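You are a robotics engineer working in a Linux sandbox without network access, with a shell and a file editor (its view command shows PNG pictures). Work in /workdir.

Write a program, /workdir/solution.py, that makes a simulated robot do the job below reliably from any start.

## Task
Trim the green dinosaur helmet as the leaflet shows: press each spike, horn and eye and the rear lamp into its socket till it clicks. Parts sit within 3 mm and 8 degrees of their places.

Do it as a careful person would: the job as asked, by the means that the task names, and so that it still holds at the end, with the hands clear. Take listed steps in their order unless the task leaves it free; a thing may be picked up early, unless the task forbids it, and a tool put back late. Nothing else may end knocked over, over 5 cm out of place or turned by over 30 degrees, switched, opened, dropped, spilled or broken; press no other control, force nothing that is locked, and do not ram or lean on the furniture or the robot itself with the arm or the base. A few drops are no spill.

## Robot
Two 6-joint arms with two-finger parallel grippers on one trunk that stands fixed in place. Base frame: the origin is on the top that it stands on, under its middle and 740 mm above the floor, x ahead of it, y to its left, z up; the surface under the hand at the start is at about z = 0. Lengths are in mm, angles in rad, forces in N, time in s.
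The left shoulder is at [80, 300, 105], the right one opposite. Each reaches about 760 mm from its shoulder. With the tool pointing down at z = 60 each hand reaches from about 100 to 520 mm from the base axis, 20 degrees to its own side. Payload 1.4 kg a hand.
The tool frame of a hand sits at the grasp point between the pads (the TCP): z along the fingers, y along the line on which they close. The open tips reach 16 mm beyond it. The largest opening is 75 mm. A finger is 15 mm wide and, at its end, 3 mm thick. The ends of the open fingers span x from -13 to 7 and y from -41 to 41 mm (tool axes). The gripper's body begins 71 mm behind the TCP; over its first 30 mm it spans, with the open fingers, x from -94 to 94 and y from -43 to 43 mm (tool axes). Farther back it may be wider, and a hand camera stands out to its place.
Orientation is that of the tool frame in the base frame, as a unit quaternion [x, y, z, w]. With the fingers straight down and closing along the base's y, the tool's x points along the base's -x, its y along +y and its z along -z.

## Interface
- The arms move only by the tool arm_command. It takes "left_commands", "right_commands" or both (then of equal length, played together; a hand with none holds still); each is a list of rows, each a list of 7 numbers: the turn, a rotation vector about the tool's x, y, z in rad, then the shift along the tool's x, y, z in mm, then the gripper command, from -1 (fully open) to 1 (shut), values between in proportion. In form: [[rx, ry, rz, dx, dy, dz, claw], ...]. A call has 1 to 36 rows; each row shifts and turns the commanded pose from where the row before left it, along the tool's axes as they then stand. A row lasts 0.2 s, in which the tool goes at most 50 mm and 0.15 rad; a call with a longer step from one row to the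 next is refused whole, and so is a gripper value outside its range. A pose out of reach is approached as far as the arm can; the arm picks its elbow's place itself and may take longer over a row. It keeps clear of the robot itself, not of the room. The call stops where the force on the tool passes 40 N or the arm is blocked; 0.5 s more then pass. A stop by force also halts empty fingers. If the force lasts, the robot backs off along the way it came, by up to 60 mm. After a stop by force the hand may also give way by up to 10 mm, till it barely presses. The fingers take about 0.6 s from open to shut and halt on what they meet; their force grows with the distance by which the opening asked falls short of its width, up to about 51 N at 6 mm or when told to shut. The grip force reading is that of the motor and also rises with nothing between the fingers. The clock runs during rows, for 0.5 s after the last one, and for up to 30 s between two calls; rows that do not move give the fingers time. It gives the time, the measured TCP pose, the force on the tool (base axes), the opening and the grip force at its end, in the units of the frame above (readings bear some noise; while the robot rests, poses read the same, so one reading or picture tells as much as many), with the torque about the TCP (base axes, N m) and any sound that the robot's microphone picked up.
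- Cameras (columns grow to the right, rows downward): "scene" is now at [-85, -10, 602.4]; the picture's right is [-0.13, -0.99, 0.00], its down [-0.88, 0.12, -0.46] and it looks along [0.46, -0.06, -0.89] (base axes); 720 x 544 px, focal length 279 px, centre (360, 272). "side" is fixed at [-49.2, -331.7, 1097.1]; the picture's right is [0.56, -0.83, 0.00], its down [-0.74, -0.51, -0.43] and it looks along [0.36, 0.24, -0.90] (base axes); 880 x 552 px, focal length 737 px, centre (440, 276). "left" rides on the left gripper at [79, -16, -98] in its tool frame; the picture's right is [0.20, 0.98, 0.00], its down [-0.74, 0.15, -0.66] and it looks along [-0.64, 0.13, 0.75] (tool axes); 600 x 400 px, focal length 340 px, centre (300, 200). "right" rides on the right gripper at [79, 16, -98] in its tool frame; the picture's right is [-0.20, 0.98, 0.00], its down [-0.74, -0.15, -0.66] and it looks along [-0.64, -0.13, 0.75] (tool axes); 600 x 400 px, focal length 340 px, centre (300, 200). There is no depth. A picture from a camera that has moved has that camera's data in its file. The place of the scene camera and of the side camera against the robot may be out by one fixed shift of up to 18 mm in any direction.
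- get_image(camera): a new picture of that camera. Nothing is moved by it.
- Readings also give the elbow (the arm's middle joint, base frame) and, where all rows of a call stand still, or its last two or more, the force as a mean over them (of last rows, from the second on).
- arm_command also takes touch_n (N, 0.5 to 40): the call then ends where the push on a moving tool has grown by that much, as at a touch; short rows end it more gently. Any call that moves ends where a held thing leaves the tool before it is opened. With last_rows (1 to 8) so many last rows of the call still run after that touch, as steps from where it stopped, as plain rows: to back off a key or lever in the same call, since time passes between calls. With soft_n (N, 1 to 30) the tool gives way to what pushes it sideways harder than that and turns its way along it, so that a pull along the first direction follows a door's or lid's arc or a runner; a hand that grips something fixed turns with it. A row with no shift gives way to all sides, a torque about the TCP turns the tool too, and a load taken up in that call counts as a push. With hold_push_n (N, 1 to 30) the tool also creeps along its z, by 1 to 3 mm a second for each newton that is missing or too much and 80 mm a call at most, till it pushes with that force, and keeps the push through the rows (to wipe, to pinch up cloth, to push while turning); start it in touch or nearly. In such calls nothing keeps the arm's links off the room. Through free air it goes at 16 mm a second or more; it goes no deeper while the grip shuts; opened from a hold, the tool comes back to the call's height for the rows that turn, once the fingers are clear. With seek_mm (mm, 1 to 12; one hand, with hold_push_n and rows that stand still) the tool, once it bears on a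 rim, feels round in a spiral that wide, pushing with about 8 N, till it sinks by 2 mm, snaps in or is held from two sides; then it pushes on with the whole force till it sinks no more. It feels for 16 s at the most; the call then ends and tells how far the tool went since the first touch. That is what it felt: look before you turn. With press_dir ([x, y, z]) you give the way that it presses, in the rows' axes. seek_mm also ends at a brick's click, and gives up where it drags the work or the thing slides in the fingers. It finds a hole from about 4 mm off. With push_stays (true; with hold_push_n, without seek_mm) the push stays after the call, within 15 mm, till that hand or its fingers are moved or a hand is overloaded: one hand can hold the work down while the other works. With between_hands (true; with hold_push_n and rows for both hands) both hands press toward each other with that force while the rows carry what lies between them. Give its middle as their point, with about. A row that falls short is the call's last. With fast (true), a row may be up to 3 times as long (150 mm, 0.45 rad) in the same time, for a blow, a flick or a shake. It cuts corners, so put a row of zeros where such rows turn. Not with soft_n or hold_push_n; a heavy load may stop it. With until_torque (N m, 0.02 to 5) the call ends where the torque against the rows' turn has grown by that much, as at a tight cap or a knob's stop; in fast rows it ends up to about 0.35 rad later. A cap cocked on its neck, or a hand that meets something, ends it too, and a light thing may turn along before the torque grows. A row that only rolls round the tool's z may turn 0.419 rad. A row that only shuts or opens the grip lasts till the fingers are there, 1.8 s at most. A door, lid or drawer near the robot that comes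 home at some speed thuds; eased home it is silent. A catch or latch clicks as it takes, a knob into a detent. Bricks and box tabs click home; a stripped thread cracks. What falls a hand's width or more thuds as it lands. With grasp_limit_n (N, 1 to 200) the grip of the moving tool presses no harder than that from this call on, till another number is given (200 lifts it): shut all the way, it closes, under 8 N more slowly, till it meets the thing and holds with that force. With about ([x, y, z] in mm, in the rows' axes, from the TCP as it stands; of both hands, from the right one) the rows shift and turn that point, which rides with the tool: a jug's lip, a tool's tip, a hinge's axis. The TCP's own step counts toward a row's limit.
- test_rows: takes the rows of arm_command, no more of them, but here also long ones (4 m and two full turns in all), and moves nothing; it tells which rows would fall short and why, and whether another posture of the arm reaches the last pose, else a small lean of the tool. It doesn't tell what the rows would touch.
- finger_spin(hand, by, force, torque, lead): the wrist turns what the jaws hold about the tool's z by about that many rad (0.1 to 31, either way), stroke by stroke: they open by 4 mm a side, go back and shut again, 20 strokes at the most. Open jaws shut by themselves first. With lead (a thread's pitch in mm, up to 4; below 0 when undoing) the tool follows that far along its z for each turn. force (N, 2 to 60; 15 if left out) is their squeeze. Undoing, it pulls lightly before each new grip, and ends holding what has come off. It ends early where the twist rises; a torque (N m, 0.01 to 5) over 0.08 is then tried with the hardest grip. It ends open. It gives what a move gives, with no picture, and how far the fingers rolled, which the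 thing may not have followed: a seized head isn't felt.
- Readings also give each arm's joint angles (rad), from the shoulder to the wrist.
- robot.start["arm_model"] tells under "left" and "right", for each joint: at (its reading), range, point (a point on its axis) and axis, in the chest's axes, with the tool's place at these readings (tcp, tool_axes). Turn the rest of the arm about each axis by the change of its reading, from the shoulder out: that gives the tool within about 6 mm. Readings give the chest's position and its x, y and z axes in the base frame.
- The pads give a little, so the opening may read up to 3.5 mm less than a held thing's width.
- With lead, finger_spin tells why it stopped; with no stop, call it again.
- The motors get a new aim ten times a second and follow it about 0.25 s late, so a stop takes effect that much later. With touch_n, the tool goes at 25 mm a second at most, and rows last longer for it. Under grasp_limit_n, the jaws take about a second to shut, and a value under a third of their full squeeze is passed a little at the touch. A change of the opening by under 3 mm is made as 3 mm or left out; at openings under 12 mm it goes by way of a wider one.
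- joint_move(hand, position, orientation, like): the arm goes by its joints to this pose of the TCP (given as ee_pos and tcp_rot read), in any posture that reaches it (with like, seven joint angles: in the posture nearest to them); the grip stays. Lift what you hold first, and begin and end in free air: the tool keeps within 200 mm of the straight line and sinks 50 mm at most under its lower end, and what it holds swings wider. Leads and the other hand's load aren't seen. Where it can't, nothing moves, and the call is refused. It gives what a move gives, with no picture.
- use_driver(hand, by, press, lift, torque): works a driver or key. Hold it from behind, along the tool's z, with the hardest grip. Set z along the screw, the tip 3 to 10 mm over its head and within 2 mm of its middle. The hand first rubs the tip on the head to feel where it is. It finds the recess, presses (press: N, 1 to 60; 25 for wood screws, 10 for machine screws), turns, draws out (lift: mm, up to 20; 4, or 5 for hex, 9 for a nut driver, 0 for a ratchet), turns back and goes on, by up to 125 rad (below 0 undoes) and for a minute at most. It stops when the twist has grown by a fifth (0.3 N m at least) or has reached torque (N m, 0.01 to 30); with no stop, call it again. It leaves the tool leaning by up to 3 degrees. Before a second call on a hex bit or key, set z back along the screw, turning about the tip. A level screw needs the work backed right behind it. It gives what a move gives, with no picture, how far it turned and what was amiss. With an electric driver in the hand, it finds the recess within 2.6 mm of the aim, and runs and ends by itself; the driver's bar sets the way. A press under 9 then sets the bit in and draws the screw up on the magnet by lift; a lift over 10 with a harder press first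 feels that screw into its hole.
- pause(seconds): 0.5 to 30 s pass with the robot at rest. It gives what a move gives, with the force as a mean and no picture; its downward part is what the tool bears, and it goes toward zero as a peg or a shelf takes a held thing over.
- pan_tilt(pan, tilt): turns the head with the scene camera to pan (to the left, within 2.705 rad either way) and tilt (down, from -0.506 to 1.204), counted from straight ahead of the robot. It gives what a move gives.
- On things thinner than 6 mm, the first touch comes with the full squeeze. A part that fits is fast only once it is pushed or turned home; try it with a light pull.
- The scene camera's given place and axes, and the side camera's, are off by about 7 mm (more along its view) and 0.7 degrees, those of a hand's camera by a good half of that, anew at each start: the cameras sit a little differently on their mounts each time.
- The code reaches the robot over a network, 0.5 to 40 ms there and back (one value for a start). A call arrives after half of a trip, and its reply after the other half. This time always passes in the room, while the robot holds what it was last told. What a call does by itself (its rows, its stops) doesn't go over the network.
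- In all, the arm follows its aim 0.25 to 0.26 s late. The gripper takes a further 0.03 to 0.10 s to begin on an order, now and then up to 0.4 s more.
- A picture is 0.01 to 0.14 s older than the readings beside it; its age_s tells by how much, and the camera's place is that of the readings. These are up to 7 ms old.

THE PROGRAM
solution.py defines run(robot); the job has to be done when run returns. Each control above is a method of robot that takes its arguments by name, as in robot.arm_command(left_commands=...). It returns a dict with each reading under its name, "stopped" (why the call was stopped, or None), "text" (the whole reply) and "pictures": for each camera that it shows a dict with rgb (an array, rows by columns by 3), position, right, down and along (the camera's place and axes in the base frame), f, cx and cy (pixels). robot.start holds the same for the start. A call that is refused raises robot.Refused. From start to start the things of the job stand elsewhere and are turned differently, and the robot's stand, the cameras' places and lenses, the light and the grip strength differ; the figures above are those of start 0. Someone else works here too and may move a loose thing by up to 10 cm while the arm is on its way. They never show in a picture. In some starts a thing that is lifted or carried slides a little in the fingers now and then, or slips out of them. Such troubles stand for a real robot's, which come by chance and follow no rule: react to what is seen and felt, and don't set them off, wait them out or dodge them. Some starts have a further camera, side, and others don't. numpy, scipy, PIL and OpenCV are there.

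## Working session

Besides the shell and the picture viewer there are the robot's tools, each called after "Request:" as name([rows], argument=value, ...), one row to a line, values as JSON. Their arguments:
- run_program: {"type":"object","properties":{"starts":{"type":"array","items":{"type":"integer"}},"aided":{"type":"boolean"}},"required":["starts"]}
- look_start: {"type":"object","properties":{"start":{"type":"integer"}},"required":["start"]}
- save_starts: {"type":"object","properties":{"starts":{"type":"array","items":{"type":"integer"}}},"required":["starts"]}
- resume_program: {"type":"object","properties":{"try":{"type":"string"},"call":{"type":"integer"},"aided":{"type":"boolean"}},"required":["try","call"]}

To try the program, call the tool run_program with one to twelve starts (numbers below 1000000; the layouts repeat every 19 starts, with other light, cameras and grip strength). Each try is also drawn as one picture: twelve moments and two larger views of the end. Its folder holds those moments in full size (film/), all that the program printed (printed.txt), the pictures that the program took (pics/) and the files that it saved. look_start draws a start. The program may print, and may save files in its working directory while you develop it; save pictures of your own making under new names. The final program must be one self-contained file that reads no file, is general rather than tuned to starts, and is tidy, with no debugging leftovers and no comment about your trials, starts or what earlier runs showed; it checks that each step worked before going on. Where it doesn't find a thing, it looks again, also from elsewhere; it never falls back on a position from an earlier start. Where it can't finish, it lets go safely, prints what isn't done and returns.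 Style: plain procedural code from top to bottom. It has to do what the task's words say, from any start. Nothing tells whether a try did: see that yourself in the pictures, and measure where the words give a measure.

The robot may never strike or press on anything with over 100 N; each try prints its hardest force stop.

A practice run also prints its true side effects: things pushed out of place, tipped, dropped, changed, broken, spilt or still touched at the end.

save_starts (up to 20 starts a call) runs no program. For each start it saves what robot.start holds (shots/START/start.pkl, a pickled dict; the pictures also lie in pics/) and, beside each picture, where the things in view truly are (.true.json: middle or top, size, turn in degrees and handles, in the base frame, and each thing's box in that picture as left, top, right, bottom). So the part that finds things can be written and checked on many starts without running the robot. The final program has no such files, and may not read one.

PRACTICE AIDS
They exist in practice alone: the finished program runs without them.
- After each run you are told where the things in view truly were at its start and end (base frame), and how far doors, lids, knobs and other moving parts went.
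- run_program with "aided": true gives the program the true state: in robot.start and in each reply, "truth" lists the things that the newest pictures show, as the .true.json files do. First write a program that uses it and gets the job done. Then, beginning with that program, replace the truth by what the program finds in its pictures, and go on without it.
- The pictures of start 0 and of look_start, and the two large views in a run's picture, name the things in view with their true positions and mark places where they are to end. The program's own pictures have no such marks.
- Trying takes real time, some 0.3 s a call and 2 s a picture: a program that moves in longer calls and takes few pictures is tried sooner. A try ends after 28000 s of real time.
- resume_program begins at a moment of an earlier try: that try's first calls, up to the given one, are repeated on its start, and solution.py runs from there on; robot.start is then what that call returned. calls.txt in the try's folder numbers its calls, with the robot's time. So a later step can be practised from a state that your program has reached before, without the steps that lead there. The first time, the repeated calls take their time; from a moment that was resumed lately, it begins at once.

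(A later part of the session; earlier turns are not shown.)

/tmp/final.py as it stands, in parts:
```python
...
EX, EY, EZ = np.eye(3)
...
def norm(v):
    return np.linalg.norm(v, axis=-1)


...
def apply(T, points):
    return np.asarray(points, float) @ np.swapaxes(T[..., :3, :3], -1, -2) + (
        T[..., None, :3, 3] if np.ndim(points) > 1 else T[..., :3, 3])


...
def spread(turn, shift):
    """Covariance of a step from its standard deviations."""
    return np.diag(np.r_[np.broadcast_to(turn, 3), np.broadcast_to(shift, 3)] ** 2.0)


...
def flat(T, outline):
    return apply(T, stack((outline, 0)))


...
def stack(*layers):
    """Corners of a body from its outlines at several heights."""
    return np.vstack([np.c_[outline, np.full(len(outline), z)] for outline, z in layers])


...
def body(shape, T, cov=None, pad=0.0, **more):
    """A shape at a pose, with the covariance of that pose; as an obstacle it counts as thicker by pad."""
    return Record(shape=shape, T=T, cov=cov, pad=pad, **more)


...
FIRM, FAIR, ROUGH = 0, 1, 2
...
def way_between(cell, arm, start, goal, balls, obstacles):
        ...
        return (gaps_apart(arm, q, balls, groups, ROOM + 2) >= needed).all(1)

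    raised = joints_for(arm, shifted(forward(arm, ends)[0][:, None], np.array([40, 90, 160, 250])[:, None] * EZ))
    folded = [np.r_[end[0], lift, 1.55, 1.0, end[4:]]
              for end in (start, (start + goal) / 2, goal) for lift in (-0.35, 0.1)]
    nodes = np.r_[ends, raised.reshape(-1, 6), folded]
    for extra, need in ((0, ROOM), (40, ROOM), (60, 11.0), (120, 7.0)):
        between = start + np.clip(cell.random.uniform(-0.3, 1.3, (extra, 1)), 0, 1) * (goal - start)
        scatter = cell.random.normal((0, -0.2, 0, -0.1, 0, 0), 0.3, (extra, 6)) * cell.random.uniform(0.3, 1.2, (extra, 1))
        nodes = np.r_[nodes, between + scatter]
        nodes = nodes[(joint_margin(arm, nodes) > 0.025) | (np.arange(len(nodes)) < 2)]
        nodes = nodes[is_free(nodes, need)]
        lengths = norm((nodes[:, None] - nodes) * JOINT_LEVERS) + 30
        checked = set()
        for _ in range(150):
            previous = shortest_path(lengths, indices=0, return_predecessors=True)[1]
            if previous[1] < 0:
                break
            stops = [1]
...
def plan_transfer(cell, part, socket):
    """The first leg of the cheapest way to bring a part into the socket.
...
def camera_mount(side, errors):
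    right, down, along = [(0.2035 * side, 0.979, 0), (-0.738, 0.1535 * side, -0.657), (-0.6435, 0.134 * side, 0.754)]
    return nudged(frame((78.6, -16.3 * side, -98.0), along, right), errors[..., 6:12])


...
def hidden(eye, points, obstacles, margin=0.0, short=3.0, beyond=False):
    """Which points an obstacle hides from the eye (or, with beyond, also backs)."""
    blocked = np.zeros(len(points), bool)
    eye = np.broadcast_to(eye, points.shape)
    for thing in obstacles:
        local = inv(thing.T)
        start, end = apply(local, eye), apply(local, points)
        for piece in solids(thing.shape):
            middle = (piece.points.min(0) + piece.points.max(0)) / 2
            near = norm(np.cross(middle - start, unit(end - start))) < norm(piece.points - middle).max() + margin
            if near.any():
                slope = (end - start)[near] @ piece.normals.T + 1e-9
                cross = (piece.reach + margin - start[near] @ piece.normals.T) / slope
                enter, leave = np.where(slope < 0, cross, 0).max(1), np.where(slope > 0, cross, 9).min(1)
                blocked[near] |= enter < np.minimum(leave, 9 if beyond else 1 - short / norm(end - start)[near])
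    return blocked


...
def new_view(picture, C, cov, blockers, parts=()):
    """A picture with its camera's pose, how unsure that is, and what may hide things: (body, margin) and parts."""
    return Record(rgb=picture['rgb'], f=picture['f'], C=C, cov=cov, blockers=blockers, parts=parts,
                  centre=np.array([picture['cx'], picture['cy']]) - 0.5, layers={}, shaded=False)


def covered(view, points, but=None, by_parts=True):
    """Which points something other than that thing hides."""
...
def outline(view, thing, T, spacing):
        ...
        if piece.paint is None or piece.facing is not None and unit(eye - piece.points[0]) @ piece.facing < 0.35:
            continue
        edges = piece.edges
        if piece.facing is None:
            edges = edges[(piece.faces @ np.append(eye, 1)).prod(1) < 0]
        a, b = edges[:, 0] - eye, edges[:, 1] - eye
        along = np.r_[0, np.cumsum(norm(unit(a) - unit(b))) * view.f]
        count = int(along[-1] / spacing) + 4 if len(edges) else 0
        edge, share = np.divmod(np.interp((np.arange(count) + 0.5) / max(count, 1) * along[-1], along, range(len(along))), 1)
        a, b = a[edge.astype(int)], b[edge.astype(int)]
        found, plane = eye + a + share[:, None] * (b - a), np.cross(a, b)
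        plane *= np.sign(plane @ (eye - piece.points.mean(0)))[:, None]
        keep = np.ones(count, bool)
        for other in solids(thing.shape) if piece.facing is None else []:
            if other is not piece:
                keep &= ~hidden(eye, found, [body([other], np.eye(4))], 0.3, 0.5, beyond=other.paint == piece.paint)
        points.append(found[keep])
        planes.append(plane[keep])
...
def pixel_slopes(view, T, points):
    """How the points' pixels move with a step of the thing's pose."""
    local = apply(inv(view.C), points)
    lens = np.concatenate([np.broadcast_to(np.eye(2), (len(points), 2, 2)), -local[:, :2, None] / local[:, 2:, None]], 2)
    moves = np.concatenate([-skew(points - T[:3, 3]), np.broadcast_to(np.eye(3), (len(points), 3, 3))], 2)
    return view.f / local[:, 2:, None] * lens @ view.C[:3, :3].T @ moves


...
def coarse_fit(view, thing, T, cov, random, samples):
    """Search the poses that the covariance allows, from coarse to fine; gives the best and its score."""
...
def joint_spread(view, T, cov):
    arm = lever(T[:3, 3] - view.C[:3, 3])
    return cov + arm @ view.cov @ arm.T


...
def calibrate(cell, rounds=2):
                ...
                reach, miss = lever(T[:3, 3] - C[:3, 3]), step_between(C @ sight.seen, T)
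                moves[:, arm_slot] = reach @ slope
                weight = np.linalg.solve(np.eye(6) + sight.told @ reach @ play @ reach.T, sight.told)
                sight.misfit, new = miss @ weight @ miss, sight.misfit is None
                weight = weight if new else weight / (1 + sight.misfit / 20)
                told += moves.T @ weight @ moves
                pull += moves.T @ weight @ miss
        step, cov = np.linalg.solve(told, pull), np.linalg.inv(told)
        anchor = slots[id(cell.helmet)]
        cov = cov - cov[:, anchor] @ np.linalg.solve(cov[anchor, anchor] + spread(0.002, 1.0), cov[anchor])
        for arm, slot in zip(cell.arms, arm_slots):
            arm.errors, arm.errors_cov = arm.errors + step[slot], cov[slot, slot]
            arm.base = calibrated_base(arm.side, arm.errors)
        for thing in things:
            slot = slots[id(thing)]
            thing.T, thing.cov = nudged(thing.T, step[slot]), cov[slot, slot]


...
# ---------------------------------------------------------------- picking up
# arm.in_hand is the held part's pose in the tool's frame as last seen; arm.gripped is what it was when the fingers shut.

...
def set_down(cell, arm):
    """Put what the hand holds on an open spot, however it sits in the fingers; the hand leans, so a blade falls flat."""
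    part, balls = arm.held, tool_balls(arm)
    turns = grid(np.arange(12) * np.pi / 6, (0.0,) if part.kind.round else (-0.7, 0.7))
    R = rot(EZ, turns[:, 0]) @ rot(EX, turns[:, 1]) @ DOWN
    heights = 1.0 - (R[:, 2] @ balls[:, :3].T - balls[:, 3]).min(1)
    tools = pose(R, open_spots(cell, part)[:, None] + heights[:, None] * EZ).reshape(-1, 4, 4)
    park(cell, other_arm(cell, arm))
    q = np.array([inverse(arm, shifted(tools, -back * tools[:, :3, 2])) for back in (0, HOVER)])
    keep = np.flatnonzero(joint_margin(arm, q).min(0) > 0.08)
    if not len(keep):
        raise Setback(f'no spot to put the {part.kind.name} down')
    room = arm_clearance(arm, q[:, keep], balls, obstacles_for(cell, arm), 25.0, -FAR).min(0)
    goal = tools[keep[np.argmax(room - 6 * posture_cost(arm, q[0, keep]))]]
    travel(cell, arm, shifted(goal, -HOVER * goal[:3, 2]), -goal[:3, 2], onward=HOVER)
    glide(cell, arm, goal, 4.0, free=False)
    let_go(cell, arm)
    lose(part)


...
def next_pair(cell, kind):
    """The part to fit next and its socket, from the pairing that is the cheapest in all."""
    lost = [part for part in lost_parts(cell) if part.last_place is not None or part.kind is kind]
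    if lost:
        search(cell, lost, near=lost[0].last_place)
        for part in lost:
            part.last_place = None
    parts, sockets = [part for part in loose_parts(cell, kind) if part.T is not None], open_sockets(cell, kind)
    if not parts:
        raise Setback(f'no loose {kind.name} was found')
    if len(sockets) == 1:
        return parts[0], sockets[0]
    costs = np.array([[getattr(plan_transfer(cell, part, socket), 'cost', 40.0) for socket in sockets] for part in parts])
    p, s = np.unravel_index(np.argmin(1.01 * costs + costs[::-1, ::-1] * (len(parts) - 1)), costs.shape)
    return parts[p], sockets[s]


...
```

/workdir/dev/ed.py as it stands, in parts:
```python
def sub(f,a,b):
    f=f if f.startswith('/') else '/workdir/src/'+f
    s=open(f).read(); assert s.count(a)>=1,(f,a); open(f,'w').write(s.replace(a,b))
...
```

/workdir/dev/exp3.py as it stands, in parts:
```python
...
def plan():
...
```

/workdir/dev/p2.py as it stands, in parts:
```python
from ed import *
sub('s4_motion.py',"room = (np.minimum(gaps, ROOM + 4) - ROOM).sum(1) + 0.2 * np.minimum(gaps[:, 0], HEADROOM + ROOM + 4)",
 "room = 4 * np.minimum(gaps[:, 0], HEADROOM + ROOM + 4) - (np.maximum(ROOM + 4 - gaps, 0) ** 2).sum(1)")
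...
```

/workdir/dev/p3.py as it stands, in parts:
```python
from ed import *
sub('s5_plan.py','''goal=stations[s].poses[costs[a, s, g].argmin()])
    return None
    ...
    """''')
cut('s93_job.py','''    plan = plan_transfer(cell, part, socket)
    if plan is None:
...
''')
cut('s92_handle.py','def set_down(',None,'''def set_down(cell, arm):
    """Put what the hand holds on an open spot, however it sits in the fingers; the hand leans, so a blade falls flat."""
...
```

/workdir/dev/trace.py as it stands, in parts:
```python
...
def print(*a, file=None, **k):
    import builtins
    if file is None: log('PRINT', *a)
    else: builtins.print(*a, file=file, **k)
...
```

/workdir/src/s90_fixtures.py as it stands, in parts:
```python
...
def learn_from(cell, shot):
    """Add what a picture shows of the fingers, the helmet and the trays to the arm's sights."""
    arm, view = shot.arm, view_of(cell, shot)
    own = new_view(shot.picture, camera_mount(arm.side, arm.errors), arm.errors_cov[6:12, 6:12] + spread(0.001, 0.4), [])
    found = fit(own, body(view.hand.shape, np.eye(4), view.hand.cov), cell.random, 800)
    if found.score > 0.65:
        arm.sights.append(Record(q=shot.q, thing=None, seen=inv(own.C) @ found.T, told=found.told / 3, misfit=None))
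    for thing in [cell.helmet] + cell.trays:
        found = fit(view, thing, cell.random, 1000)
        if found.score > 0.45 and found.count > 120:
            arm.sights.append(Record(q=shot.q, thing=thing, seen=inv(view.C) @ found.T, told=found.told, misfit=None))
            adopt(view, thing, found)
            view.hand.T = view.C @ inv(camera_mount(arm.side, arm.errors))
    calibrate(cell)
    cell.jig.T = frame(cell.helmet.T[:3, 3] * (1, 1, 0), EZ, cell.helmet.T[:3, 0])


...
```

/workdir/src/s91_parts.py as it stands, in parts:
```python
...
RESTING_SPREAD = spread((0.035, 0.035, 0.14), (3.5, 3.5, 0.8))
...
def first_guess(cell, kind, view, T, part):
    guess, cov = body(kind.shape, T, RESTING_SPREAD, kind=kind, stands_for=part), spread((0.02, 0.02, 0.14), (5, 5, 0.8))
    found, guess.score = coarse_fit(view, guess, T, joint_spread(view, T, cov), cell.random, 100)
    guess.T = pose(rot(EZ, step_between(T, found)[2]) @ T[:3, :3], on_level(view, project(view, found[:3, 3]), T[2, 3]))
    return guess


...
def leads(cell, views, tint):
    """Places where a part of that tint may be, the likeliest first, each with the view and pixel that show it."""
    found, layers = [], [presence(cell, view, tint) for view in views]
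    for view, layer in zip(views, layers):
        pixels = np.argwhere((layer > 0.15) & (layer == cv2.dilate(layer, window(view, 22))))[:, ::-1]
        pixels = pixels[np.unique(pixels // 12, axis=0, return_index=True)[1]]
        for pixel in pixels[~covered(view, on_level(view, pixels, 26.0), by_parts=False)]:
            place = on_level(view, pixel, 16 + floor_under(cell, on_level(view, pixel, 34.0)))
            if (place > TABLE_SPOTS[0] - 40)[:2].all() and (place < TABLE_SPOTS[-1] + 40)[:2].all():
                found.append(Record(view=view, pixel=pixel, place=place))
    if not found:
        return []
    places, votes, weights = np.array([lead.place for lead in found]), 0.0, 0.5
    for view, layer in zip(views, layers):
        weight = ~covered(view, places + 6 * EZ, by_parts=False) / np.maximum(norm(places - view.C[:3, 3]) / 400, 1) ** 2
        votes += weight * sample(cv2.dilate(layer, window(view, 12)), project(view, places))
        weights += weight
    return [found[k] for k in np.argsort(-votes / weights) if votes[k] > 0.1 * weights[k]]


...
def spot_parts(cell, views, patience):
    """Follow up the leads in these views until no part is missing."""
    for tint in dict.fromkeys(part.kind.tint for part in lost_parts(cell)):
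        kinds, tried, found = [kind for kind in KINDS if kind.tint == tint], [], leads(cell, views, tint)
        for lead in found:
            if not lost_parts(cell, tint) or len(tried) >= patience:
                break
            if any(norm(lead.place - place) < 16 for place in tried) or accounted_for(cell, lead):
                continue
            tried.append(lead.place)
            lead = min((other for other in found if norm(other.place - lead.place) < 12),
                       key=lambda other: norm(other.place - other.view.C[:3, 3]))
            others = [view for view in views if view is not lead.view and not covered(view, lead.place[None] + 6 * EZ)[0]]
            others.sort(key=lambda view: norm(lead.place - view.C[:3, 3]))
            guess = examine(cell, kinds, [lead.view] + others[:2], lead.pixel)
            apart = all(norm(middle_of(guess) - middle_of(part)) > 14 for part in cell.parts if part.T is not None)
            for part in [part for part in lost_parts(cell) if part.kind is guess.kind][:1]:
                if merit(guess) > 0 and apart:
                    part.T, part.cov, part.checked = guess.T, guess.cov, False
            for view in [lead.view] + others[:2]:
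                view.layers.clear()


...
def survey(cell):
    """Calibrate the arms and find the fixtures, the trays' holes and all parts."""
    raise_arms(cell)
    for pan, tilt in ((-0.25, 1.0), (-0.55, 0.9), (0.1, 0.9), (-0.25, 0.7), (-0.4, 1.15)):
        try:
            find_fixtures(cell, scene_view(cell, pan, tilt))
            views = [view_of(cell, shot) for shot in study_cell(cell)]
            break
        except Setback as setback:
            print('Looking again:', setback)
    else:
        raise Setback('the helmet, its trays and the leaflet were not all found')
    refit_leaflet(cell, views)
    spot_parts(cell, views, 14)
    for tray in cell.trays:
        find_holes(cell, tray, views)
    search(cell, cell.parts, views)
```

```bash
cd /workdir; cat src/s1_geometry.py src/s3_room.py
```

```text
"""Trim the dinosaur helmet: find every part, bring it into a grip that suits its socket and press it home.

Lengths are in mm and angles in rad. A pose is a 4 x 4 matrix; most helpers also take stacks of them.
"""
import itertools
import re
from types import SimpleNamespace as Record

import cv2
import numpy as np
from scipy.linalg import block_diag
from scipy.sparse.csgraph import shortest_path
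from scipy.spatial import ConvexHull
from scipy.spatial.transform import Rotation


class Setback(Exception):
    """A step did not work; the caller looks again and tries anew."""


# ---------------------------------------------------------------- poses

EX, EY, EZ = np.eye(3)
DOWN = np.diag([-1.0, 1.0, -1.0])


def norm(v):
    return np.linalg.norm(v, axis=-1)


def unit(v):
    v = np.asarray(v, float)
    return v / np.maximum(norm(v), 1e-12)[..., None]


def skew(v):
    return np.cross(np.eye(3), np.asarray(v, float)[..., None, :])


def rot(axis, angle=1.0):
    """Rotation matrix for the rotation vector axis * angle."""
    v = np.asarray(axis, float) * np.asarray(angle, float)[..., None]
    half_turns, K = norm(v)[..., None, None] / np.pi, skew(v)
    return np.eye(3) + np.sinc(half_turns) * K + 0.5 * np.sinc(half_turns / 2) ** 2 * (K @ K)


def rotvec(R):
    return Rotation.from_matrix(R.reshape(-1, 3, 3)).as_rotvec().reshape(R.shape[:-1])


def pose(R=np.eye(3), p=(0, 0, 0)):
    p = np.asarray(p, float)
    T = np.zeros(np.broadcast_shapes(R.shape[:-2], p.shape[:-1]) + (4, 4))
    T[..., :3, :3], T[..., :3, 3], T[..., 3, 3] = R, p, 1.0
    return T


def inv(T):
    R = np.swapaxes(T[..., :3, :3], -1, -2)
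    return pose(R, -(R @ T[..., :3, 3:])[..., 0])


def apply(T, points):
    return np.asarray(points, float) @ np.swapaxes(T[..., :3, :3], -1, -2) + (
        T[..., None, :3, 3] if np.ndim(points) > 1 else T[..., :3, 3])


def frame(origin, z, x=EX):
    """Pose with its z axis along z and its x axis as near to x as can be."""
    z = unit(z)
    y = unit(np.cross(z, x))
    return pose(np.stack(np.broadcast_arrays(np.cross(y, z), y, z), -1), origin)


def shifted(T, shift):
    return pose(T[..., :3, :3], T[..., :3, 3] + shift)


def nudged(T, step):
    """T turned about its own origin by step[:3] and shifted by step[3:], both in base axes."""
    return pose(rot(step[..., :3]) @ T[..., :3, :3], T[..., :3, 3] + step[..., 3:])


def step_between(A, B):
    """The step that nudges A to B."""
    turn = rotvec(B[..., :3, :3] @ np.swapaxes(A[..., :3, :3], -1, -2))
    return np.concatenate([turn, B[..., :3, 3] - A[..., :3, 3]], -1)


def lever(offset):
    """Matrix that gives a rigid step as it is felt at a point that far away."""
    return np.block([[np.eye(3), np.zeros((3, 3))], [-skew(offset), np.eye(3)]])


def spread(turn, shift):
    """Covariance of a step from its standard deviations."""
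    return np.diag(np.r_[np.broadcast_to(turn, 3), np.broadcast_to(shift, 3)] ** 2.0)


def grid(*axes):
    return np.array(list(itertools.product(*axes)), float)


def circle(count):
    angles = np.arange(count) * 2 * np.pi / count
    return np.c_[np.cos(angles), np.sin(angles)]


# ---------------------------------------------------------------- arm kinematics

SIDES = {'left': 1.0, 'right': -1.0}
JOINT_LOW = np.array([-2.583, -1.536, 0.035, -1.536, 0.035, -2.059])
JOINT_HIGH = np.array([3.019, 2.059, 3.054, 1.536, 3.107, 2.059])
JOINT_LEVERS = np.array([420.0, 440.0, 360.0, 260.0, 190.0, 130.0])
UPPER_ARM, FOREARM, FOREARM_BEND = 264.0, np.hypot(245.0, 60.0), np.arctan2(60.0, 245.0)
SHOULDER_OFFSET, WRIST_LINK, WRIST_TO_TCP = 20.0, 74.0, np.array([44.0, 0.0, 166.3])


def mounted(side):
    """An arm's chain as the robot takes it to be: its side and the pose of its foot."""
    return Record(side=side, base=pose(p=(60.0, 300.0 * side, 105.0)))


def forward(chain, q):
    """Tool pose, and the places of shoulder, elbow, wrist bend and wrist centre."""
    side, q = chain.side, np.moveaxis(np.asarray(q, float), -1, 0)
    swing = rot(EZ, -side * q[0])

    def link(length, angle):
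        return length * (np.sin(angle)[..., None] * swing[..., 0] + np.cos(angle)[..., None] * EZ)

    pitch = q[1] + q[2] + q[3]
    shoulder = SHOULDER_OFFSET * swing[..., 0]
    elbow = shoulder + link(UPPER_ARM, q[1])
    bend = elbow + link(FOREARM, q[1] + q[2] - FOREARM_BEND)
    wrist = bend + link(WRIST_LINK, pitch)
    R = swing @ rot(EY, pitch - np.pi) @ rot(EX, side * (q[4] - np.pi / 2)) @ rot(EZ, side * q[5]) @ DOWN
    links = np.stack([shoulder, elbow, bend, wrist], -2)
    return chain.base @ pose(R, wrist + R @ WRIST_TO_TCP), apply(chain.base, links)


def inverse(chain, T):
    """Joint angles with the elbow up for a tool pose; not a number where the arm is too short."""
    side, T = chain.side, inv(chain.base) @ T
    R = T[..., :3, :3]
    x, y, z = np.moveaxis(T[..., :3, 3] - R @ WRIST_TO_TCP, -1, 0)
    swing = np.arctan2(y, x)
    ahead = np.cos(swing) * R[..., 0, 2] + np.sin(swing) * R[..., 1, 2]
    lean = np.arcsin(np.clip(np.cos(swing) * R[..., 1, 2] - np.sin(swing) * R[..., 0, 2], -1, 1))
    pitch = (np.arctan2(ahead, R[..., 2, 2]) + 0.3) % (2 * np.pi) - 0.3
    out = np.hypot(x, y) - SHOULDER_OFFSET - WRIST_LINK * np.sin(pitch)
    up = z - WRIST_LINK * np.cos(pitch)
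    cosine = (out ** 2 + up ** 2 - UPPER_ARM ** 2 - FOREARM ** 2) / (2 * UPPER_ARM * FOREARM)
    elbow = np.arccos(np.where(abs(cosine) < 0.98, cosine, np.nan))
    lift = np.arctan2(out, up) - np.arctan2(FOREARM * np.sin(elbow), UPPER_ARM + FOREARM * np.cos(elbow))
    across = np.stack([np.cos(swing) * np.cos(pitch), np.sin(swing) * np.cos(pitch), -np.sin(pitch)], -1)
    roll = np.arctan2((across * R[..., 1]).sum(-1), (across * R[..., 0]).sum(-1))
    elbow = elbow + FOREARM_BEND
    return np.stack([-side * swing, lift, elbow, pitch - lift - elbow, np.pi / 2 + side * lean, side * roll], -1)


def jacobian(chain, q):
    """Step of the tool per rad of each joint."""
    q = np.asarray(q)[..., None, :]
    steps = step_between(forward(chain, q)[0], forward(chain, q + 1e-5 * np.eye(6))[0])
    return np.swapaxes(steps, -1, -2) / 1e-5


# ---------------------------------------------------------------- clearance
# The arm is a set of balls (x, y, z, radius) whose radii include a safety margin.

# A finger's sections from the tip back: depth, back edge, inner face and outer face.
FINGER = np.array([(16.7, -6.9, 0.1, 2.85), (3.2, -19.0, 0.1, 5.33), (-10.7, -31.4, 0.9, 7.7),
                   (-45.0, -60.5, 3.0, 22.0), (-56.0, -84.0, 3.0, 25.0), (-66.0, -94.0, 3.0, 25.0)])
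FINGER_FRONT = 4.1
GRIPPER_BALLS = np.r_[np.c_[grid((-82, -57, -32, -7), (-30, 0, 30), (-83,)), np.full(12, 18)],
                      [(-44, 0, z, 37) for z in (-115, -145, -175)],
                      [(x, 0, z, r) for x, z, r in ((5, -130, 16), (30, -122, 17), (55, -114, 20), (84, -105, 22))]]
HAND_CORNERS = np.r_[grid((0,), (-38, 38), (8,)), grid((-40,), (-48, 48), (-30,)), grid((-88, 0), (-55, 55), (-62,)),
                     [(84, 0, -108)]]
FAR = 40.0


def finger_section(z):
    """Back edge and thickness of a finger at that depth."""
    depth, back, _, thickness = FINGER[::-1].T
    return np.interp(z, depth, back), np.interp(z, depth, thickness)


def finger_balls():
    balls = []
    for z in (15, 10, 4, -3, -12, -24, -38, -56):
        back, thickness = finger_section(z)
        radius = thickness / 2
        balls += [(x, radius, z, radius + 0.8 + (15 - z) * 0.05)
                  for x in np.linspace(FINGER_FRONT + 1 - radius, back + radius, 3 if z > 5 else 4)]
    return np.array(balls)


FINGER_BALLS = finger_balls()


def hand_shape(opening):
    """The fingers and the palm as the hand's own camera sees them."""
    sections = [grid((back, FINGER_FRONT), (opening / 2 + inner, opening / 2 + outer), (z,))
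                for z, back, inner, outer in FINGER]
    pieces = [solid(np.vstack(sections[first:last]) * (1, side, 1), paint)
              for first, last, paint in ((0, 3, 'black'), (2, 4, 'black'), (3, 6, None)) for side in (1, -1)]
    return pieces + [solid(box((-94, -70, -90), (9, 70, -60)))]


def hand_balls(side, opening):
    finger = FINGER_BALLS + (0, opening / 2, 0, 0)
    gripper = GRIPPER_BALLS.copy()
    gripper[:, 1] -= side * 0.2 * np.maximum(gripper[:, 0], 0)
    return np.r_[finger, finger * (1, -1, 1, 1), gripper]


def arm_balls(arm, q, tool_balls):
    """Middles and radii of the balls of an arm, from the tool's to those of the upper arm."""
    T, links = forward(arm, q)
    blend = [(0, 0, 0, 1), (0, 0, 0.5, 0.5)] + [(0, t, 1 - t, 0) for t in np.linspace(0, 1, 6)]
    blend += [(t, 1 - t, 0, 0) for t in (0.2, 0.42)]
    radii = [46, 46, 46, 42, 42, 46, 52, 56, 50, 46]
    return np.concatenate([apply(T, tool_balls[:, :3]), blend @ links], -2), np.r_[tool_balls[:, 3], radii]


def clearance(middles, radii, obstacles, far=FAR, floor=0.0):
    """Least gap between each set of balls and the table or the obstacles, up to far."""
    centres = middles.reshape(-1, 3).astype(np.float32)
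    radius = np.broadcast_to(radii, middles.shape[:-1]).ravel().astype(np.float32)
    gaps = np.minimum(centres[:, 2] - radius - floor, far)
    x, y, z, reach = *np.ascontiguousarray(centres.T), radius + far
    for thing in obstacles:
        for piece in solids(thing.shape):
            placed = apply(thing.T, piece.points)
            low, high = placed.min(0) - thing.pad, placed.max(0) + thing.pad
            near = np.flatnonzero(z - reach < high[2])
            for axis, values in enumerate((x, y)):
                near = near[abs(values[near] - (low + high)[axis] / 2) < (high - low)[axis] / 2 + reach[near]]
            if len(near):
                normals = (piece.normals @ thing.T[:3, :3].T).astype(np.float32)
                levels = (piece.reach + thing.pad + normals @ thing.T[:3, 3]).astype(np.float32)
                gaps[near] = np.minimum(gaps[near], (normals @ centres[near].T - levels[:, None]).max(0) - radius[near])
    return gaps.reshape(middles.shape[:-1]).min(-1)


def from_refused(arm, q):
    """How far these joint angles are from each posture that the robot would not take."""
    return norm((q[..., None, :] - arm.refused) * JOINT_LEVERS)


def own_gap(arm, q):
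    """Gap between a hand and its own upper arm, or between the arm and a refused posture."""
    T, links = forward(arm, q)
    points, upper = apply(T, HAND_CORNERS) - links[..., :1, :], links[..., 1:2, :] - links[..., :1, :]
    along = np.clip((points * upper).sum(-1, keepdims=True) / UPPER_ARM ** 2, 0, 1)
    return np.minimum(norm(points - along * upper).min(-1) - 66, from_refused(arm, q).min(-1, initial=np.inf) - 20)


def arm_clearance(arm, q, tool_balls, obstacles, far=FAR, floor=0.0):
    """As clearance, for an arm at these true joint angles."""
    return np.minimum(clearance(*arm_balls(arm, q, tool_balls), obstacles, far, floor), own_gap(arm, q))


def gaps_apart(arm, q, tool_balls, groups, far):
    """The gaps to the table, to the arm itself and to each group of obstacles, side by side."""
    middles, radii = arm_balls(arm, q, tool_balls)
    return np.stack([clearance(middles, radii, [], np.inf), np.minimum(own_gap(arm, q), far)]
                    + [clearance(middles, radii, group, far, -np.inf) for group in groups], -1)


def grouped(arm, q, tool_balls, obstacles, near):
    """Each obstacle that is near the arm in one of these postures by itself, and all the others together."""
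    gaps = gaps_apart(arm, q, tool_balls, [[thing] for thing in obstacles], near).min(0)[2:]
    return ([[thing] for thing, gap in zip(obstacles, gaps) if gap < near]
            + [[thing for thing, gap in zip(obstacles, gaps) if gap >= near]])


def arm_body(arm, q, margin):
    """An arm as an obstacle."""
    middles, radii = arm_balls(arm, q, hand_balls(arm.side, 75.0))
    middles, radii = np.r_[middles, [arm.base[:3, 3]]], np.r_[radii, 50.0] + margin
    skin = middles[:, None] + radii[:, None, None] * AROUND
    groups = [skin[:-18], skin[-18:-15], skin[-15:-11], skin[-11:-8], skin[-9:-3], skin[-4:]]
    return body([solid(group.reshape(-1, 3)) for group in groups], np.eye(4))


def surroundings(cell, without=None):
    return [thing for thing in cell.fixtures + cell.parts if thing is not without and thing.T is not None]


def trim(cell):
    return [part for part in cell.parts if part.socket is not None]


def guarded(cell, obstacles, pad):
    """The obstacles with a pad round the leaflet, the helmet and its trim: they are light and give at a touch."""
    light = [cell.helmet, cell.leaflet] + trim(cell)
    return [body(thing.shape, thing.T, pad=pad) if any(thing is each for each in light) else thing
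            for thing in obstacles]


def other_arm(cell, arm):
    return cell.arms[arm is cell.arms[0]]
```

```bash
cd /workdir; cat src/s2_shapes.py
```

```text
# ---------------------------------------------------------------- shapes
# A shape is a list of convex pieces. A flat piece (a mark) is only seen; a solid one also stands in the way.

AROUND = unit(np.delete(grid(*[(-1, 0, 1)] * 3), 13, 0))


def solid(points, paint=None):
    hull = ConvexHull(points)
    a, b, c = hull.points[hull.simplices].transpose(1, 0, 2)
    normals = hull.equations[np.argsort(-norm(np.cross(b - a, c - a))), :3]
    normals = np.r_[normals, AROUND]
    normals = normals[np.unique(np.round(normals * 3.4), axis=0, return_index=True)[1]]
    face, corner = np.nonzero(hull.neighbors > np.arange(len(a))[:, None])
    ends = hull.simplices[face[:, None], (corner[:, None] + (1, 2)) % 3]
    points = hull.points[hull.vertices]
    return Record(points=points, paint=paint, facing=None, normals=normals, reach=(points @ normals.T).max(0),
                  edges=hull.points[ends], faces=hull.equations[np.c_[face, hull.neighbors[face, corner]]])


def mark(points, facing, paint):
    return Record(points=points, paint=paint, facing=facing, edges=np.stack([points, np.roll(points, 1, 0)], 1))


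def flat(T, outline):
    return apply(T, stack((outline, 0)))


def rounded(half_x, half_y, radius):
    """Outline of a rectangle with round corners."""
    rim = circle(16) @ rot(EZ, np.pi / 16)[:2, :2]
    return np.sign(rim) * (half_x - radius, half_y - radius) + rim * radius * 1.02


def stack(*layers):
    """Corners of a body from its outlines at several heights."""
    return np.vstack([np.c_[outline, np.full(len(outline), z)] for outline, z in layers])


def turned(*profile):
    return stack(*[(circle(24) * radius, z) for radius, z in profile])


def box(low, high):
    return grid(*zip(low, high))


def solids(shape):
    return [piece for piece in shape if piece.facing is None]


def corners(shape):
    return np.vstack([piece.points for piece in solids(shape)])


def body(shape, T, cov=None, pad=0.0, **more):
    """A shape at a pose, with the covariance of that pose; as an obstacle it counts as thicker by pad."""
    return Record(shape=shape, T=T, cov=cov, pad=pad, **more)


# A part's origin is the middle of its foot, its peg points along -z and x is to lie along the crest.
PEG, SEAT = 11.0, 1.0


def tab(paint):
    return solid(stack((rounded(5.0, 1.8, 0.01), 0), (rounded(5.0, 1.8, 0.01), 1 - PEG),
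                       (rounded(4.4, 1.2, 0.01), -PEG)), paint)


def peg(paint):
    return solid(turned((2.85, 0), (2.85, 1 - PEG), (2.2, -PEG)), paint)


def slab(half_x, half_y, bottom, top, bevel, paint):
    wide, narrow = rounded(half_x, half_y, 3.1), rounded(half_x - bevel, half_y - bevel, 2.1)
    return solid(stack((narrow, bottom), (wide, bottom + bevel), (wide, top - bevel), (narrow, top)), paint)


FIRM, FAIR, ROUGH = 0, 1, 2


def pinch(turn, width, across, along, grade=FIRM, tilt=0.0, middle=(0, 0, 0)):
    """Two opposite faces: how they are turned about the peg, their distance and the points where pads may bear.

    A firm pinch presses a part home, a fair one sets it into a tray and a rough one only lays it down elsewhere.
    """
    return Record(T=pose(rot(EY, tilt) @ rot(EZ, turn), middle), width=width, face=grid(across, along), grade=grade)


def part_kind(name, tint, height, shape, rests, lying, pinches, is_round=False):
    """Rests are the attitudes in which a part may be found, lying those in which it may be put down."""
    points = corners(shape)
    endwise = pinch(np.pi / 2, height + PEG, (-1, 1), (-1, 1), ROUGH, np.pi / 2, (0, 0, (height - PEG) / 2))
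    return Record(name=name, tint=tint, height=height, shape=shape, rests=rests, lying=lying, round=is_round,
                  pinches=pinches + [endwise], probes=np.unique(points[(points @ AROUND.T).argmax(0)], axis=0),
                  grips=None)


def spike_kind(name, paint, shoulder, height):
    def profile(inset):
        sides = grid((inset - 13.5, 13.5 - inset), (inset, shoulder))
        return np.r_[sides, circle(12)[:7] * (4.0 - inset) + (0, height - 4.0)]

    blade = stack((profile(0.7), -6.0), (profile(0), -5.3), (profile(0), 5.3), (profile(0.7), 6.0))[:, [0, 2, 1]]
    slant = np.arctan2(13.5, height - 4 - shoulder) - np.arcsin(4 / np.hypot(13.5, height - 4 - shoulder))
    faces = pinch(0.0, 12.0, np.arange(-12, 13, 2), np.arange(1, height, 2))
    faces.face = faces.face[abs(faces.face[:, 0]) < 12.6 - (faces.face[:, 1] - shoulder) * np.tan(slant)]
    pinches = [faces, pinch(np.pi / 2, 27.0, np.arange(-5, 6, 2), np.arange(1.5, shoulder, 2), FAIR)]
    for side in (1, -1):
        normal, corner = np.array([side * np.cos(slant), 0, np.sin(slant)]), -13.2 * side * EX
        width = normal @ ((13.5 * side, 0, shoulder) - corner)
        pinches.append(pinch(np.pi / 2, width, np.arange(-5, 6, 2), (-1, 1, 3), ROUGH, -side * slant,
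                             corner + normal * width / 2))
    rests = [rot(EX, np.pi / 2), rot(EY, np.pi / 2 + slant), rot(EY, np.pi / 2)]
    return part_kind(name, paint, height, [solid(blade, paint), tab(paint)], rests, rests[:1], pinches)


def horn_kind():
    cone = turned((9.4, 0), (9.45, 15.4), (8.56, 20), (6.64, 28), (3.94, 35.5), (2.7, 38))
    rests = [rot(EY, np.radians(tilt)) for tilt in (0, 68, 90, 102)]
    return part_kind('horn', 'pale', 38.0, [solid(cone, 'cream'), peg('cream')], rests, rests[2:3],
                     [pinch(0.0, 18.9, (-1, 1), np.arange(2, 16, 2))], is_round=True)


def eye_kind():
    ball = turned((13.25, 0), (13.4, 9), (13.04, 13), (11.22, 16.5), (8.0, 19.6))
    shape = [solid(ball, 'white'), peg('white'), mark(turned((7.05, 19.2)), EZ, 'black')]
    rests = [rot(EY, np.radians(tilt)) for tilt in (0, 47, 91, 99, 180)]
    return part_kind('eye', 'pale', 19.6, shape, rests, rests[2:3],
                     [pinch(0.0, 26.7, (-1, 1), np.arange(2, 13, 2))], is_round=True)


def lamp_kind():
    shape = [slab(10.8, 20.6, 0, 8.7, 1.3, 'black'), slab(9.4, 19.1, 8.7, 17.2, 1.9, 'red'), tab('black')]
    rests = [np.eye(3), rot(EX, np.radians(28)), rot(EY, np.pi / 2), rot(EX, np.pi / 2), rot(EX, np.pi)]
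    pinches = [pinch(turn, width - narrower, np.arange(-7, 8, 2), np.arange(low, low + 7, 2), grade)
               for turn, width in ((0.0, 41.2), (np.pi / 2, 21.6))
               for narrower, low, grade in ((0.0, 2, FIRM), (2.0, 9, ROUGH))]
    return part_kind('lamp', 'red', 17.2, shape, rests, rests[2:4], pinches)


TALL, MEDIUM = spike_kind('tall spike', 'purple', 16.5, 40.2), spike_kind('medium spike', 'orange', 12.7, 32.5)
SMALL, HORN, EYE, LAMP = spike_kind('small spike', 'yellow', 9.6, 25.5), horn_kind(), eye_kind(), lamp_kind()
KINDS = [TALL, MEDIUM, SMALL, HORN, EYE, LAMP]

# The helmet's origin is on the table under its middle; its teeth are at -x. The steps are in the leaflet's order.
SHELL_AXES, SHELL_MIDDLE = np.array([116.8, 94.8, 112.9]), np.array([0.0, 0.0, 26.9])
CREST = [pose(rot(EY, tilt), (x, 0, z)) for x, z, tilt in [
    (-81.32, 109.86, -0.75), (-55.67, 127.61, -0.48), (-26.03, 138.2, -0.21), (5.54, 140.88, 0.04),
    (36.73, 135.44, 0.30), (65.26, 122.27, 0.57), (91.75, 99.3, 0.87)]]
STEPS = ([(TALL, CREST[2]), (TALL, CREST[3]), (MEDIUM, CREST[1]), (MEDIUM, CREST[4]),
          (SMALL, CREST[0]), (SMALL, CREST[5])]
         + [(HORN, frame((-35.35, 46.75 * side, 120.87), (-0.35, 0.69 * side, 1))) for side in (1, -1)]
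         + [(EYE, frame((-84.21, 41.53 * side, 90.33), (-1.26, 0.91 * side, 1))) for side in (1, -1)]
         + [(LAMP, CREST[6])])
VENTS = [((22.34, 54.68, 115.35), (0.180, 0.652, 0.737), (-0.966, 0.258, 0.008), 23.38),
         ((71.01, 35.75, 105.17), (0.590, 0.430, 0.683), (0.598, -0.801, -0.013), 12.12),
         ((-20.56, 79.05, 83.79), (-0.152, 0.882, 0.445), (-0.985, -0.171, 0.002), 25.49),
         ((49.08, 73.89, 76.72), (0.371, 0.839, 0.398), (-0.916, 0.402, 0.006), 25.38)]


def helmet_shape():
    rings = [(np.cos(a) * circle(72) * SHELL_AXES[:2], np.sin(a) * SHELL_AXES[2])
             for a in np.radians(np.arange(5, 90, 5))]
    rim = circle(36) * (SHELL_AXES[:2] + 1.5)
    shape = [solid(stack(*rings) + SHELL_MIDDLE, 'green'), solid(stack((rim, 14), (rim, 40)))]
    for kind, T in STEPS:
        shape.append(mark(flat(T, circle(16) * 4.13 if kind.round else rounded(6.37, 3.07, 0.5)), T[:3, 2], 'socket'))
    for (middle, normal, along, length), side in itertools.product(VENTS, (1, -1)):
        T = frame(*np.array([middle, normal, along]) * (1, side, 1))
        rays = flat(T, rounded(length, 4.94, 3.84)) - SHELL_MIDDLE
        rays = np.linspace(rays, np.roll(rays, -1, 0), 4, endpoint=False, axis=1).reshape(-1, 3)
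        shape.append(mark(SHELL_MIDDLE + rays / norm(rays / (SHELL_AXES + 0.15))[:, None], T[:3, 2], 'vent'))
    return shape


HELMET = helmet_shape()
JIG = [solid(box((-137.8, -118.1, 0), (137.8, 118.1, 14.5)))]
JIG += [solid(turned((10, 0), (10, 36)) + (x, y, 0)) for x, y in grid((-89, 89), (-77, 77))]
TRAY_TOP, TRAY_HALF = 18.0, (69.8, 104.7)
TRAY_HOLES = grid((-37.5, 37.5), (-70, 0, 70), (TRAY_TOP,))
TRAY = [solid(box((-69.8, -104.7, 0), (69.8, 104.7, TRAY_TOP)), 'blue')]
LEAFLET_FACE, LEAFLET_HALF = pose(rot(EY, -1.095), (-28.5, 0, 133)), (149.5, 210.0)
LEAFLET = [solid(apply(LEAFLET_FACE, box((-149.5, -210, -3), (149.5, 210, 0))), 'paper'),
           solid([(x, y, z) for x, z in ((-85, 0), (45, 255), (97, 0)) for y in (-205, 205)])]
ROBOT_STAND = [solid(turned((48, 0), (48, 90))), solid(np.r_[turned((30, 0)), turned((30, 560)) - (90, 0, 0)]),
               solid(turned((80, 520), (80, 680)) - (90, 0, 0))]
ROBOT_STAND += [solid(points + (60, 300 * side, 0)) for side in (1, -1)
                for points in (box((-42, -104, 0), (42, 104, 56)), turned((48, 0), (56, 135)))]
```

```bash
cd /workdir; cat > /tmp/e.py <<'E'
import sys,re; sys.path.insert(0,'dev')
from ed import *
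sub('s4_motion.py','''        scatter = cell.random.normal((0, -0.2, 0, -0.1, 0, 0), 0.3, (extra, 6)) * cell.random.uniform(0.3, 1.2, (extra, 1))
        nodes = np.r_[nodes, between + scatter]
''','''        scatter = cell.random.normal((0, -0.2, 0, -0.1, 0, 0), 0.3, (extra, 6))
        nodes = np.r_[nodes, between + scatter * cell.random.uniform(0.3, 1.2, (extra, 1))]
''')
sub('s7_match.py','''        edge, share = np.divmod(np.interp((np.arange(count) + 0.5) / max(count, 1) * along[-1], along, range(len(along))), 1)
''','''        evenly = (np.arange(count) + 0.5) / max(count, 1) * along[-1]
        edge, share = np.divmod(np.interp(evenly, along, range(len(along))), 1)
''')
sub('s7_match.py','''    lens = np.concatenate([np.broadcast_to(np.eye(2), (len(points), 2, 2)), -local[:, :2, None] / local[:, 2:, None]], 2)
''','''    slant = -local[:, :2, None] / local[:, 2:, None]
    lens = np.concatenate([np.broadcast_to(np.eye(2), (len(points), 2, 2)), slant], 2)
''')
sub('s90_fixtures.py','''    own = new_view(shot.picture, camera_mount(arm.side, arm.errors), arm.errors_cov[6:12, 6:12] + spread(0.001, 0.4), [])
''','''    mount_cov = arm.errors_cov[6:12, 6:12] + spread(0.001, 0.4)
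    own = new_view(shot.picture, camera_mount(arm.side, arm.errors), mount_cov, [])
''')
sub('s91_parts.py','''    guess, cov = body(kind.shape, T, RESTING_SPREAD, kind=kind, stands_for=part), spread((0.02, 0.02, 0.14), (5, 5, 0.8))
    found, guess.score = coarse_fit(view, guess, T, joint_spread(view, T, cov), cell.random, 100)
''','''    guess = body(kind.shape, T, RESTING_SPREAD, kind=kind, stands_for=part)
    cov = joint_spread(view, T, spread((0.02, 0.02, 0.14), (5, 5, 0.8)))
    found, guess.score = coarse_fit(view, guess, T, cov, cell.random, 100)
''')
sub('s91_parts.py','''        weight = ~covered(view, places + 6 * EZ, by_parts=False) / np.maximum(norm(places - view.C[:3, 3]) / 400, 1) ** 2
''','''        remoteness = np.maximum(norm(places - view.C[:3, 3]) / 400, 1)
        weight = ~covered(view, places + 6 * EZ, by_parts=False) / remoteness ** 2
''')
sub('s91_parts.py','''            others = [view for view in views if view is not lead.view and not covered(view, lead.place[None] + 6 * EZ)[0]]
''','''            others = [view for view in views
                      if view is not lead.view and not covered(view, lead.place[None] + 6 * EZ)[0]]
''')
sub('s92_handle.py',"# arm.in_hand is the held part's pose in the tool's frame as last seen; arm.gripped is what it was when the fingers shut.","# arm.in_hand is the held part's pose in the tool's frame as last seen; arm.gripped is what it was as the fingers shut.")
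sub('s92_handle.py','''"""Put what the hand holds on an open spot, however it sits in the fingers; the hand leans, so a blade falls flat."""''','''"""Put what the hand holds on an open spot, however it is held; the hand leans, so that a blade falls flat."""''')
sub('s93_job.py','''    costs = np.array([[getattr(plan_transfer(cell, part, socket), 'cost', 40.0) for socket in sockets] for part in parts])
''','''    plans = [[plan_transfer(cell, part, socket) for socket in sockets] for part in parts]
    costs = np.array([[plan.cost if plan else 40.0 for plan in row] for row in plans])
''')
sub('s6_views.py','''    right, down, along = [(0.2035 * side, 0.979, 0), (-0.738, 0.1535 * side, -0.657), (-0.6435, 0.134 * side, 0.754)]
''','''    right, along = (0.2035 * side, 0.979, 0), (-0.6435, 0.134 * side, 0.754)
''')
sub('s6_views.py','''                enter, leave = np.where(slope < 0, cross, 0).max(1), np.where(slope > 0, cross, 9).min(1)
                blocked[near] |= enter < np.minimum(leave, 9''','''                way_in, way_off = np.where(slope < 0, cross, 0).max(1), np.where(slope > 0, cross, 9).min(1)
                blocked[near] |= way_in < np.minimum(way_off, 9''')
sub('s6_views.py','way_in','first'); sub('s6_views.py','way_off','last')
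sub('s3_room.py','tool_balls','balls')
sub('s2_shapes.py','''def flat(T, outline):
    return apply(T, stack((outline, 0)))''','''def flat(T, contour):
    return apply(T, stack((contour, 0)))''')
sub('s2_shapes.py','''np.c_[outline, np.full(len(outline), z)] for outline, z in layers''','''np.c_[contour, np.full(len(contour), z)] for contour, z in layers''')
sub('s8_calibrate.py','''        anchor = slots[id(cell.helmet)]
        cov = cov - cov[:, anchor] @ np.linalg.solve(cov[anchor, anchor] + spread(0.002, 1.0), cov[anchor])''','''        datum = slots[id(cell.helmet)]
        cov = cov - cov[:, datum] @ np.linalg.solve(cov[datum, datum] + spread(0.002, 1.0), cov[datum])''')
s=open('src/s5_plan.py').read()
s=re.sub(r'\bstation\(','new_station(',s); open('src/s5_plan.py','w').write(s)
sub('s5_plan.py','''    grips.leeway, grips.failed, start = np.zeros(len(grips.T)), np.zeros((2, len(grips.T))), new_station(part.kind, part.T)
''','''    grips.leeway, grips.failed = np.zeros(len(grips.T)), np.zeros((2, len(grips.T)))
    start = new_station(part.kind, part.T)
''')
sub('s5_plan.py','''    tiers = [(lambda: [new_station(part.kind, home, cell.helmet, home[:3, 2], socket=socket)], grips.grade == FIRM, 3.0),
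''','''    last = new_station(part.kind, home, cell.helmet, home[:3, 2], socket=socket)
    tiers = [(lambda: [last], grips.grade == FIRM, 3.0),
''')
sub('s93_job.py','''        except Setback as setback:
            print('Trying again:', setback)''','''        except (Setback, np.linalg.LinAlgError) as setback:
            print('Trying again:', setback)''')
E
python /tmp/e.py; cat src/s[0-9]*.py > /tmp/final.py; python dev/undef.py /tmp/final.py | grep -v "shadows {'points'}\|{None}"; awk 'length>120{print FILENAME":"FNR": "$0}' src/s*.py; grep -n "station(" src/*.py dev/trace.py; sed -n 12,32p src/s6_views.py
```

```text
undefined set()
unused {'run'}
frame shadows {'z', 'x', 'y'}
mounted shadows {'side'}
forward shadows {'side'}
inverse shadows {'z', 'x', 'y', 'side'}
stack shadows {'z'}
turned shadows {'z'}
pinch shadows {'tilt'}
spike_kind shadows {'side'}
horn_kind shadows {'tilt'}
eye_kind shadows {'tilt'}
helmet_shape shadows {'side'}
finger_section shadows {'z'}
finger_balls shadows {'z', 'x'}
hand_shape shadows {'z', 'side'}
hand_balls shadows {'side'}
clearance shadows {'z', 'x', 'y'}
gravity_torques shadows {'side'}
joint_errors shadows {'side'}
calibrated_base shadows {'side'}
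pad_cost shadows {'z', 'x'}
room_at shadows {'z'}
camera_mount shadows {'side'}
camera_pose shadows {'side'}
on_level shadows {'z'}
scene_view shadows {'tilt'}
study_cell shadows {'z', 'x', 'y', 'side'}
survey shadows {'tilt'}
long []
src/s5_plan.py:66:def new_station(kind, T, holder=None, up=EZ, toll=0.0, socket=None):
src/s5_plan.py:127:    return [new_station(part.kind, tray.T @ pose(rot(EZ, yaw), hole), tray, toll=2.0)
src/s5_plan.py:150:    return [new_station(kind, resting(kind, rot(EZ, yaw) @ R, spot), toll=4.0 if kind.round else 2.5)
src/s5_plan.py:161:    start = new_station(part.kind, part.T)
src/s5_plan.py:184:    last = new_station(part.kind, home, cell.helmet, home[:3, 2], socket=socket)
    return forward(chain, q + joint_errors(side, q, errors))[0] @ camera_mount(side, errors)


def hidden(eye, points, obstacles, margin=0.0, short=3.0, beyond=False):
    """Which points an obstacle hides from the eye (or, with beyond, also backs)."""
    blocked = np.zeros(len(points), bool)
    eye = np.broadcast_to(eye, points.shape)
    for thing in obstacles:
        local = inv(thing.T)
        start, end = apply(local, eye), apply(local, points)
        for piece in solids(thing.shape):
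            middle = (piece.points.min(0) + piece.points.max(0)) / 2
            near = norm(np.cross(middle - start, unit(end - start))) < norm(piece.points - middle).max() + margin
            if near.any():
                slope = (end - start)[near] @ piece.normals.T + 1e-9
                cross = (piece.reach + margin - start[near] @ piece.normals.T) / slope
                first, last = np.where(slope < 0, cross, 0).max(1), np.where(slope > 0, cross, 9).min(1)
                blocked[near] |= first < np.minimum(last, 9 if beyond else 1 - short / norm(end - start)[near])
    return blocked
```

```bash
cd /workdir; grep -n "PRINT\|SHOVE\|shoved\|HEARD.*thud\|SETDOWN" runs/030_start54/trace.txt runs/030_start44/trace.txt runs/030_start65/trace.txt runs/030_start45/trace.txt runs/030_start39/trace.txt | cut -d/ -f2- | sed 's/trace.txt://' | cut -c1-170
```

```text
030_start54/326:  828 #526 HEARD ['heard: thud']
030_start54/329:  828 #526 PRINT Trying again: the left arm was stopped: stopped in row 9 (left hand): the held thing left the tool; the commanded pose is now the measure
030_start54/395: 1010 #646 PRINT Trying again: the fingers do not get down beside the small spike
030_start54/583: 1360 #890 PRINT Trying again: the fingers do not get down beside the eye
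030_start54/704: 1617 #1069 PRINT Trying again: the eye has slipped
030_start54/712: 1654 #1087 SHOVE eye [ 246.7 -122.6   28.1]
030_start54/715: 1681 #1098  shoved to [ 221.3 -160.5   28.1]
030_start54/719: 1702 #1107 PRINT Trying again: the eye is not where it was
030_start54/727: 1760 #1123 PRINT Trying again: the right arm fell short
030_start54/812: 1966 #1254 PRINT While pressing: the left arm was stopped: stopped in row 3 (left hand): the arm was blocked; the commanded pose is now the measured one
030_start54/830: 2054 #1299 PRINT Trying again: something holds the right arm back
030_start54/870: 2134 #1357 PRINT All parts have clicked into their sockets.
030_start44/173:  476 #294 PRINT Trying again: the medium spike is not where it was
030_start44/177:  492 #304 PRINT Trying again: the medium spike is not where it was
030_start44/283:  749 #459 PRINT While pressing: the right arm fell short
030_start44/456: 1075 #696 PRINT Trying again: the horn is not where it was
030_start44/548: 1318 #826 SETDOWN
030_start44/561: 1397 #858 PRINT Trying again: the left arm fell short
030_start44/596: 1443 #896 PRINT Trying again: the left arm fell short
030_start44/618: 1534 #941 PRINT Trying again: the eye is not where it was
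030_start44/648: 1628 #984 PRINT While pressing: the left arm was stopped: stopped in row 6 (left hand): the arm was blocked; the commanded pose is now the measured one
030_start44/657: 1635 #991 PRINT While pressing: the left arm was stopped: stopped in row 6 (left hand): the arm was blocked (hand on something outside); the commanded po
030_start44/663: 1639 #997 PRINT Trying again: the eye has slipped
030_start44/747: 1873 #1109 PRINT While pressing: the left arm was stopped: stopped in row 6 (left hand): the arm was blocked; the commanded pose is now the measured one
030_start44/772: 1966 #1162 PRINT Trying again: the fingers do not get down beside the lamp
030_start44/812: 2051 #1221 PRINT All parts have clicked into their sockets.
030_start65/140:  530 #297 PRINT Trying again: the medium spike is not where it was
030_start65/144:  544 #305 PRINT Trying again: the medium spike is not where it was
030_start65/150:  563 #314 PRINT Trying again: the left arm would fall short
030_start65/155:  582 #322 PRINT Trying again: the left arm would fall short
030_start65/159:  582 #323 PRINT Trying again: the left arm would fall short
030_start65/160:  582 #323 SHOVE medium spike [ 67.2 -38.3   6.0]
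030_start65/162:  615 #328 PRINT Trying again: the right arm fell short
030_start65/167:  635 #338 PRINT Trying again: the left arm would fall short
030_start65/171:  646 #342 PRINT Trying again: the right arm would fall short
030_start65/175:  653 #344 PRINT Trying again: the left arm would fall short
030_start65/180:  671 #352 PRINT Trying again: the right arm would fall short
030_start65/181:  671 #352 SHOVE medium spike [ 67.2 -38.3   6.0]
030_start65/184:  694 #360  shoved to [ 62.8 -83.1   6.0]
030_start65/692: 1788 #1092 PRINT Trying again: the horn is not where it was
030_start65/720: 1860 #1120 PRINT Trying again: the horn is not where it was
030_start65/726: 1889 #1132 PRINT Trying again: the horn is not where it was
030_start65/804: 2106 #1230 PRINT While pressing: the left arm was stopped: stopped in row 6 (left hand): the arm was blocked; the commanded pose is now the measured one
030_start65/815: 2140 #1248 PRINT Trying again: the eye is not where it was
030_start65/926: 2456 #1445 PRINT Trying again: no loose lamp was found
030_start65/936: 2503 #1467 PRINT Trying again: the lamp is not where it was
030_start65/943: 2532 #1481 PRINT Trying again: the lamp is not where it was
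030_start65/953: 2577 #1505 PRINT Trying again: the lamp is not where it was
030_start65/1005: 2696 #1587 PRINT All parts have clicked into their sockets.
030_start45/22:  177 #93 PRINT Trying again: the fingers do not get down beside the tall spike
030_start45/289:  814 #485 HEARD ['heard: thud']
030_start45/292:  814 #485 PRINT Trying again: the right arm was stopped: stopped in row 22 (right hand): the held thing left the tool; the commanded pose is now the meas
030_start45/711: 1799 #1127 PRINT Trying again: a pose is out of reach
030_start45/739: 1908 #1188 PRINT Trying again: a pose is out of reach
030_start45/794: 2035 #1268 PRINT While pressing: the left arm was stopped: stopped in row 6 (left hand): the arm was blocked; the commanded pose is now the measured one
030_start45/797: 2050 #1276 PRINT All parts have clicked into their sockets.
030_start39/87:  297 #166 PRINT Trying again: the fingers do not get down beside the tall spike
030_start39/226:  654 #393 PRINT Trying again: the medium spike is not where it was
030_start39/230:  674 #406 PRINT Trying again: the medium spike is not where it was
030_start39/328:  923 #548 PRINT Looking for another view: the right arm would fall short
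030_start39/332:  923 #549 PRINT Looking for another view: the right arm would fall short
030_start39/454: 1011 #675 PRINT Trying again: the peg did not find its hole
030_start39/876: 1749 #1240 PRINT All parts have clicked into their sockets.
```

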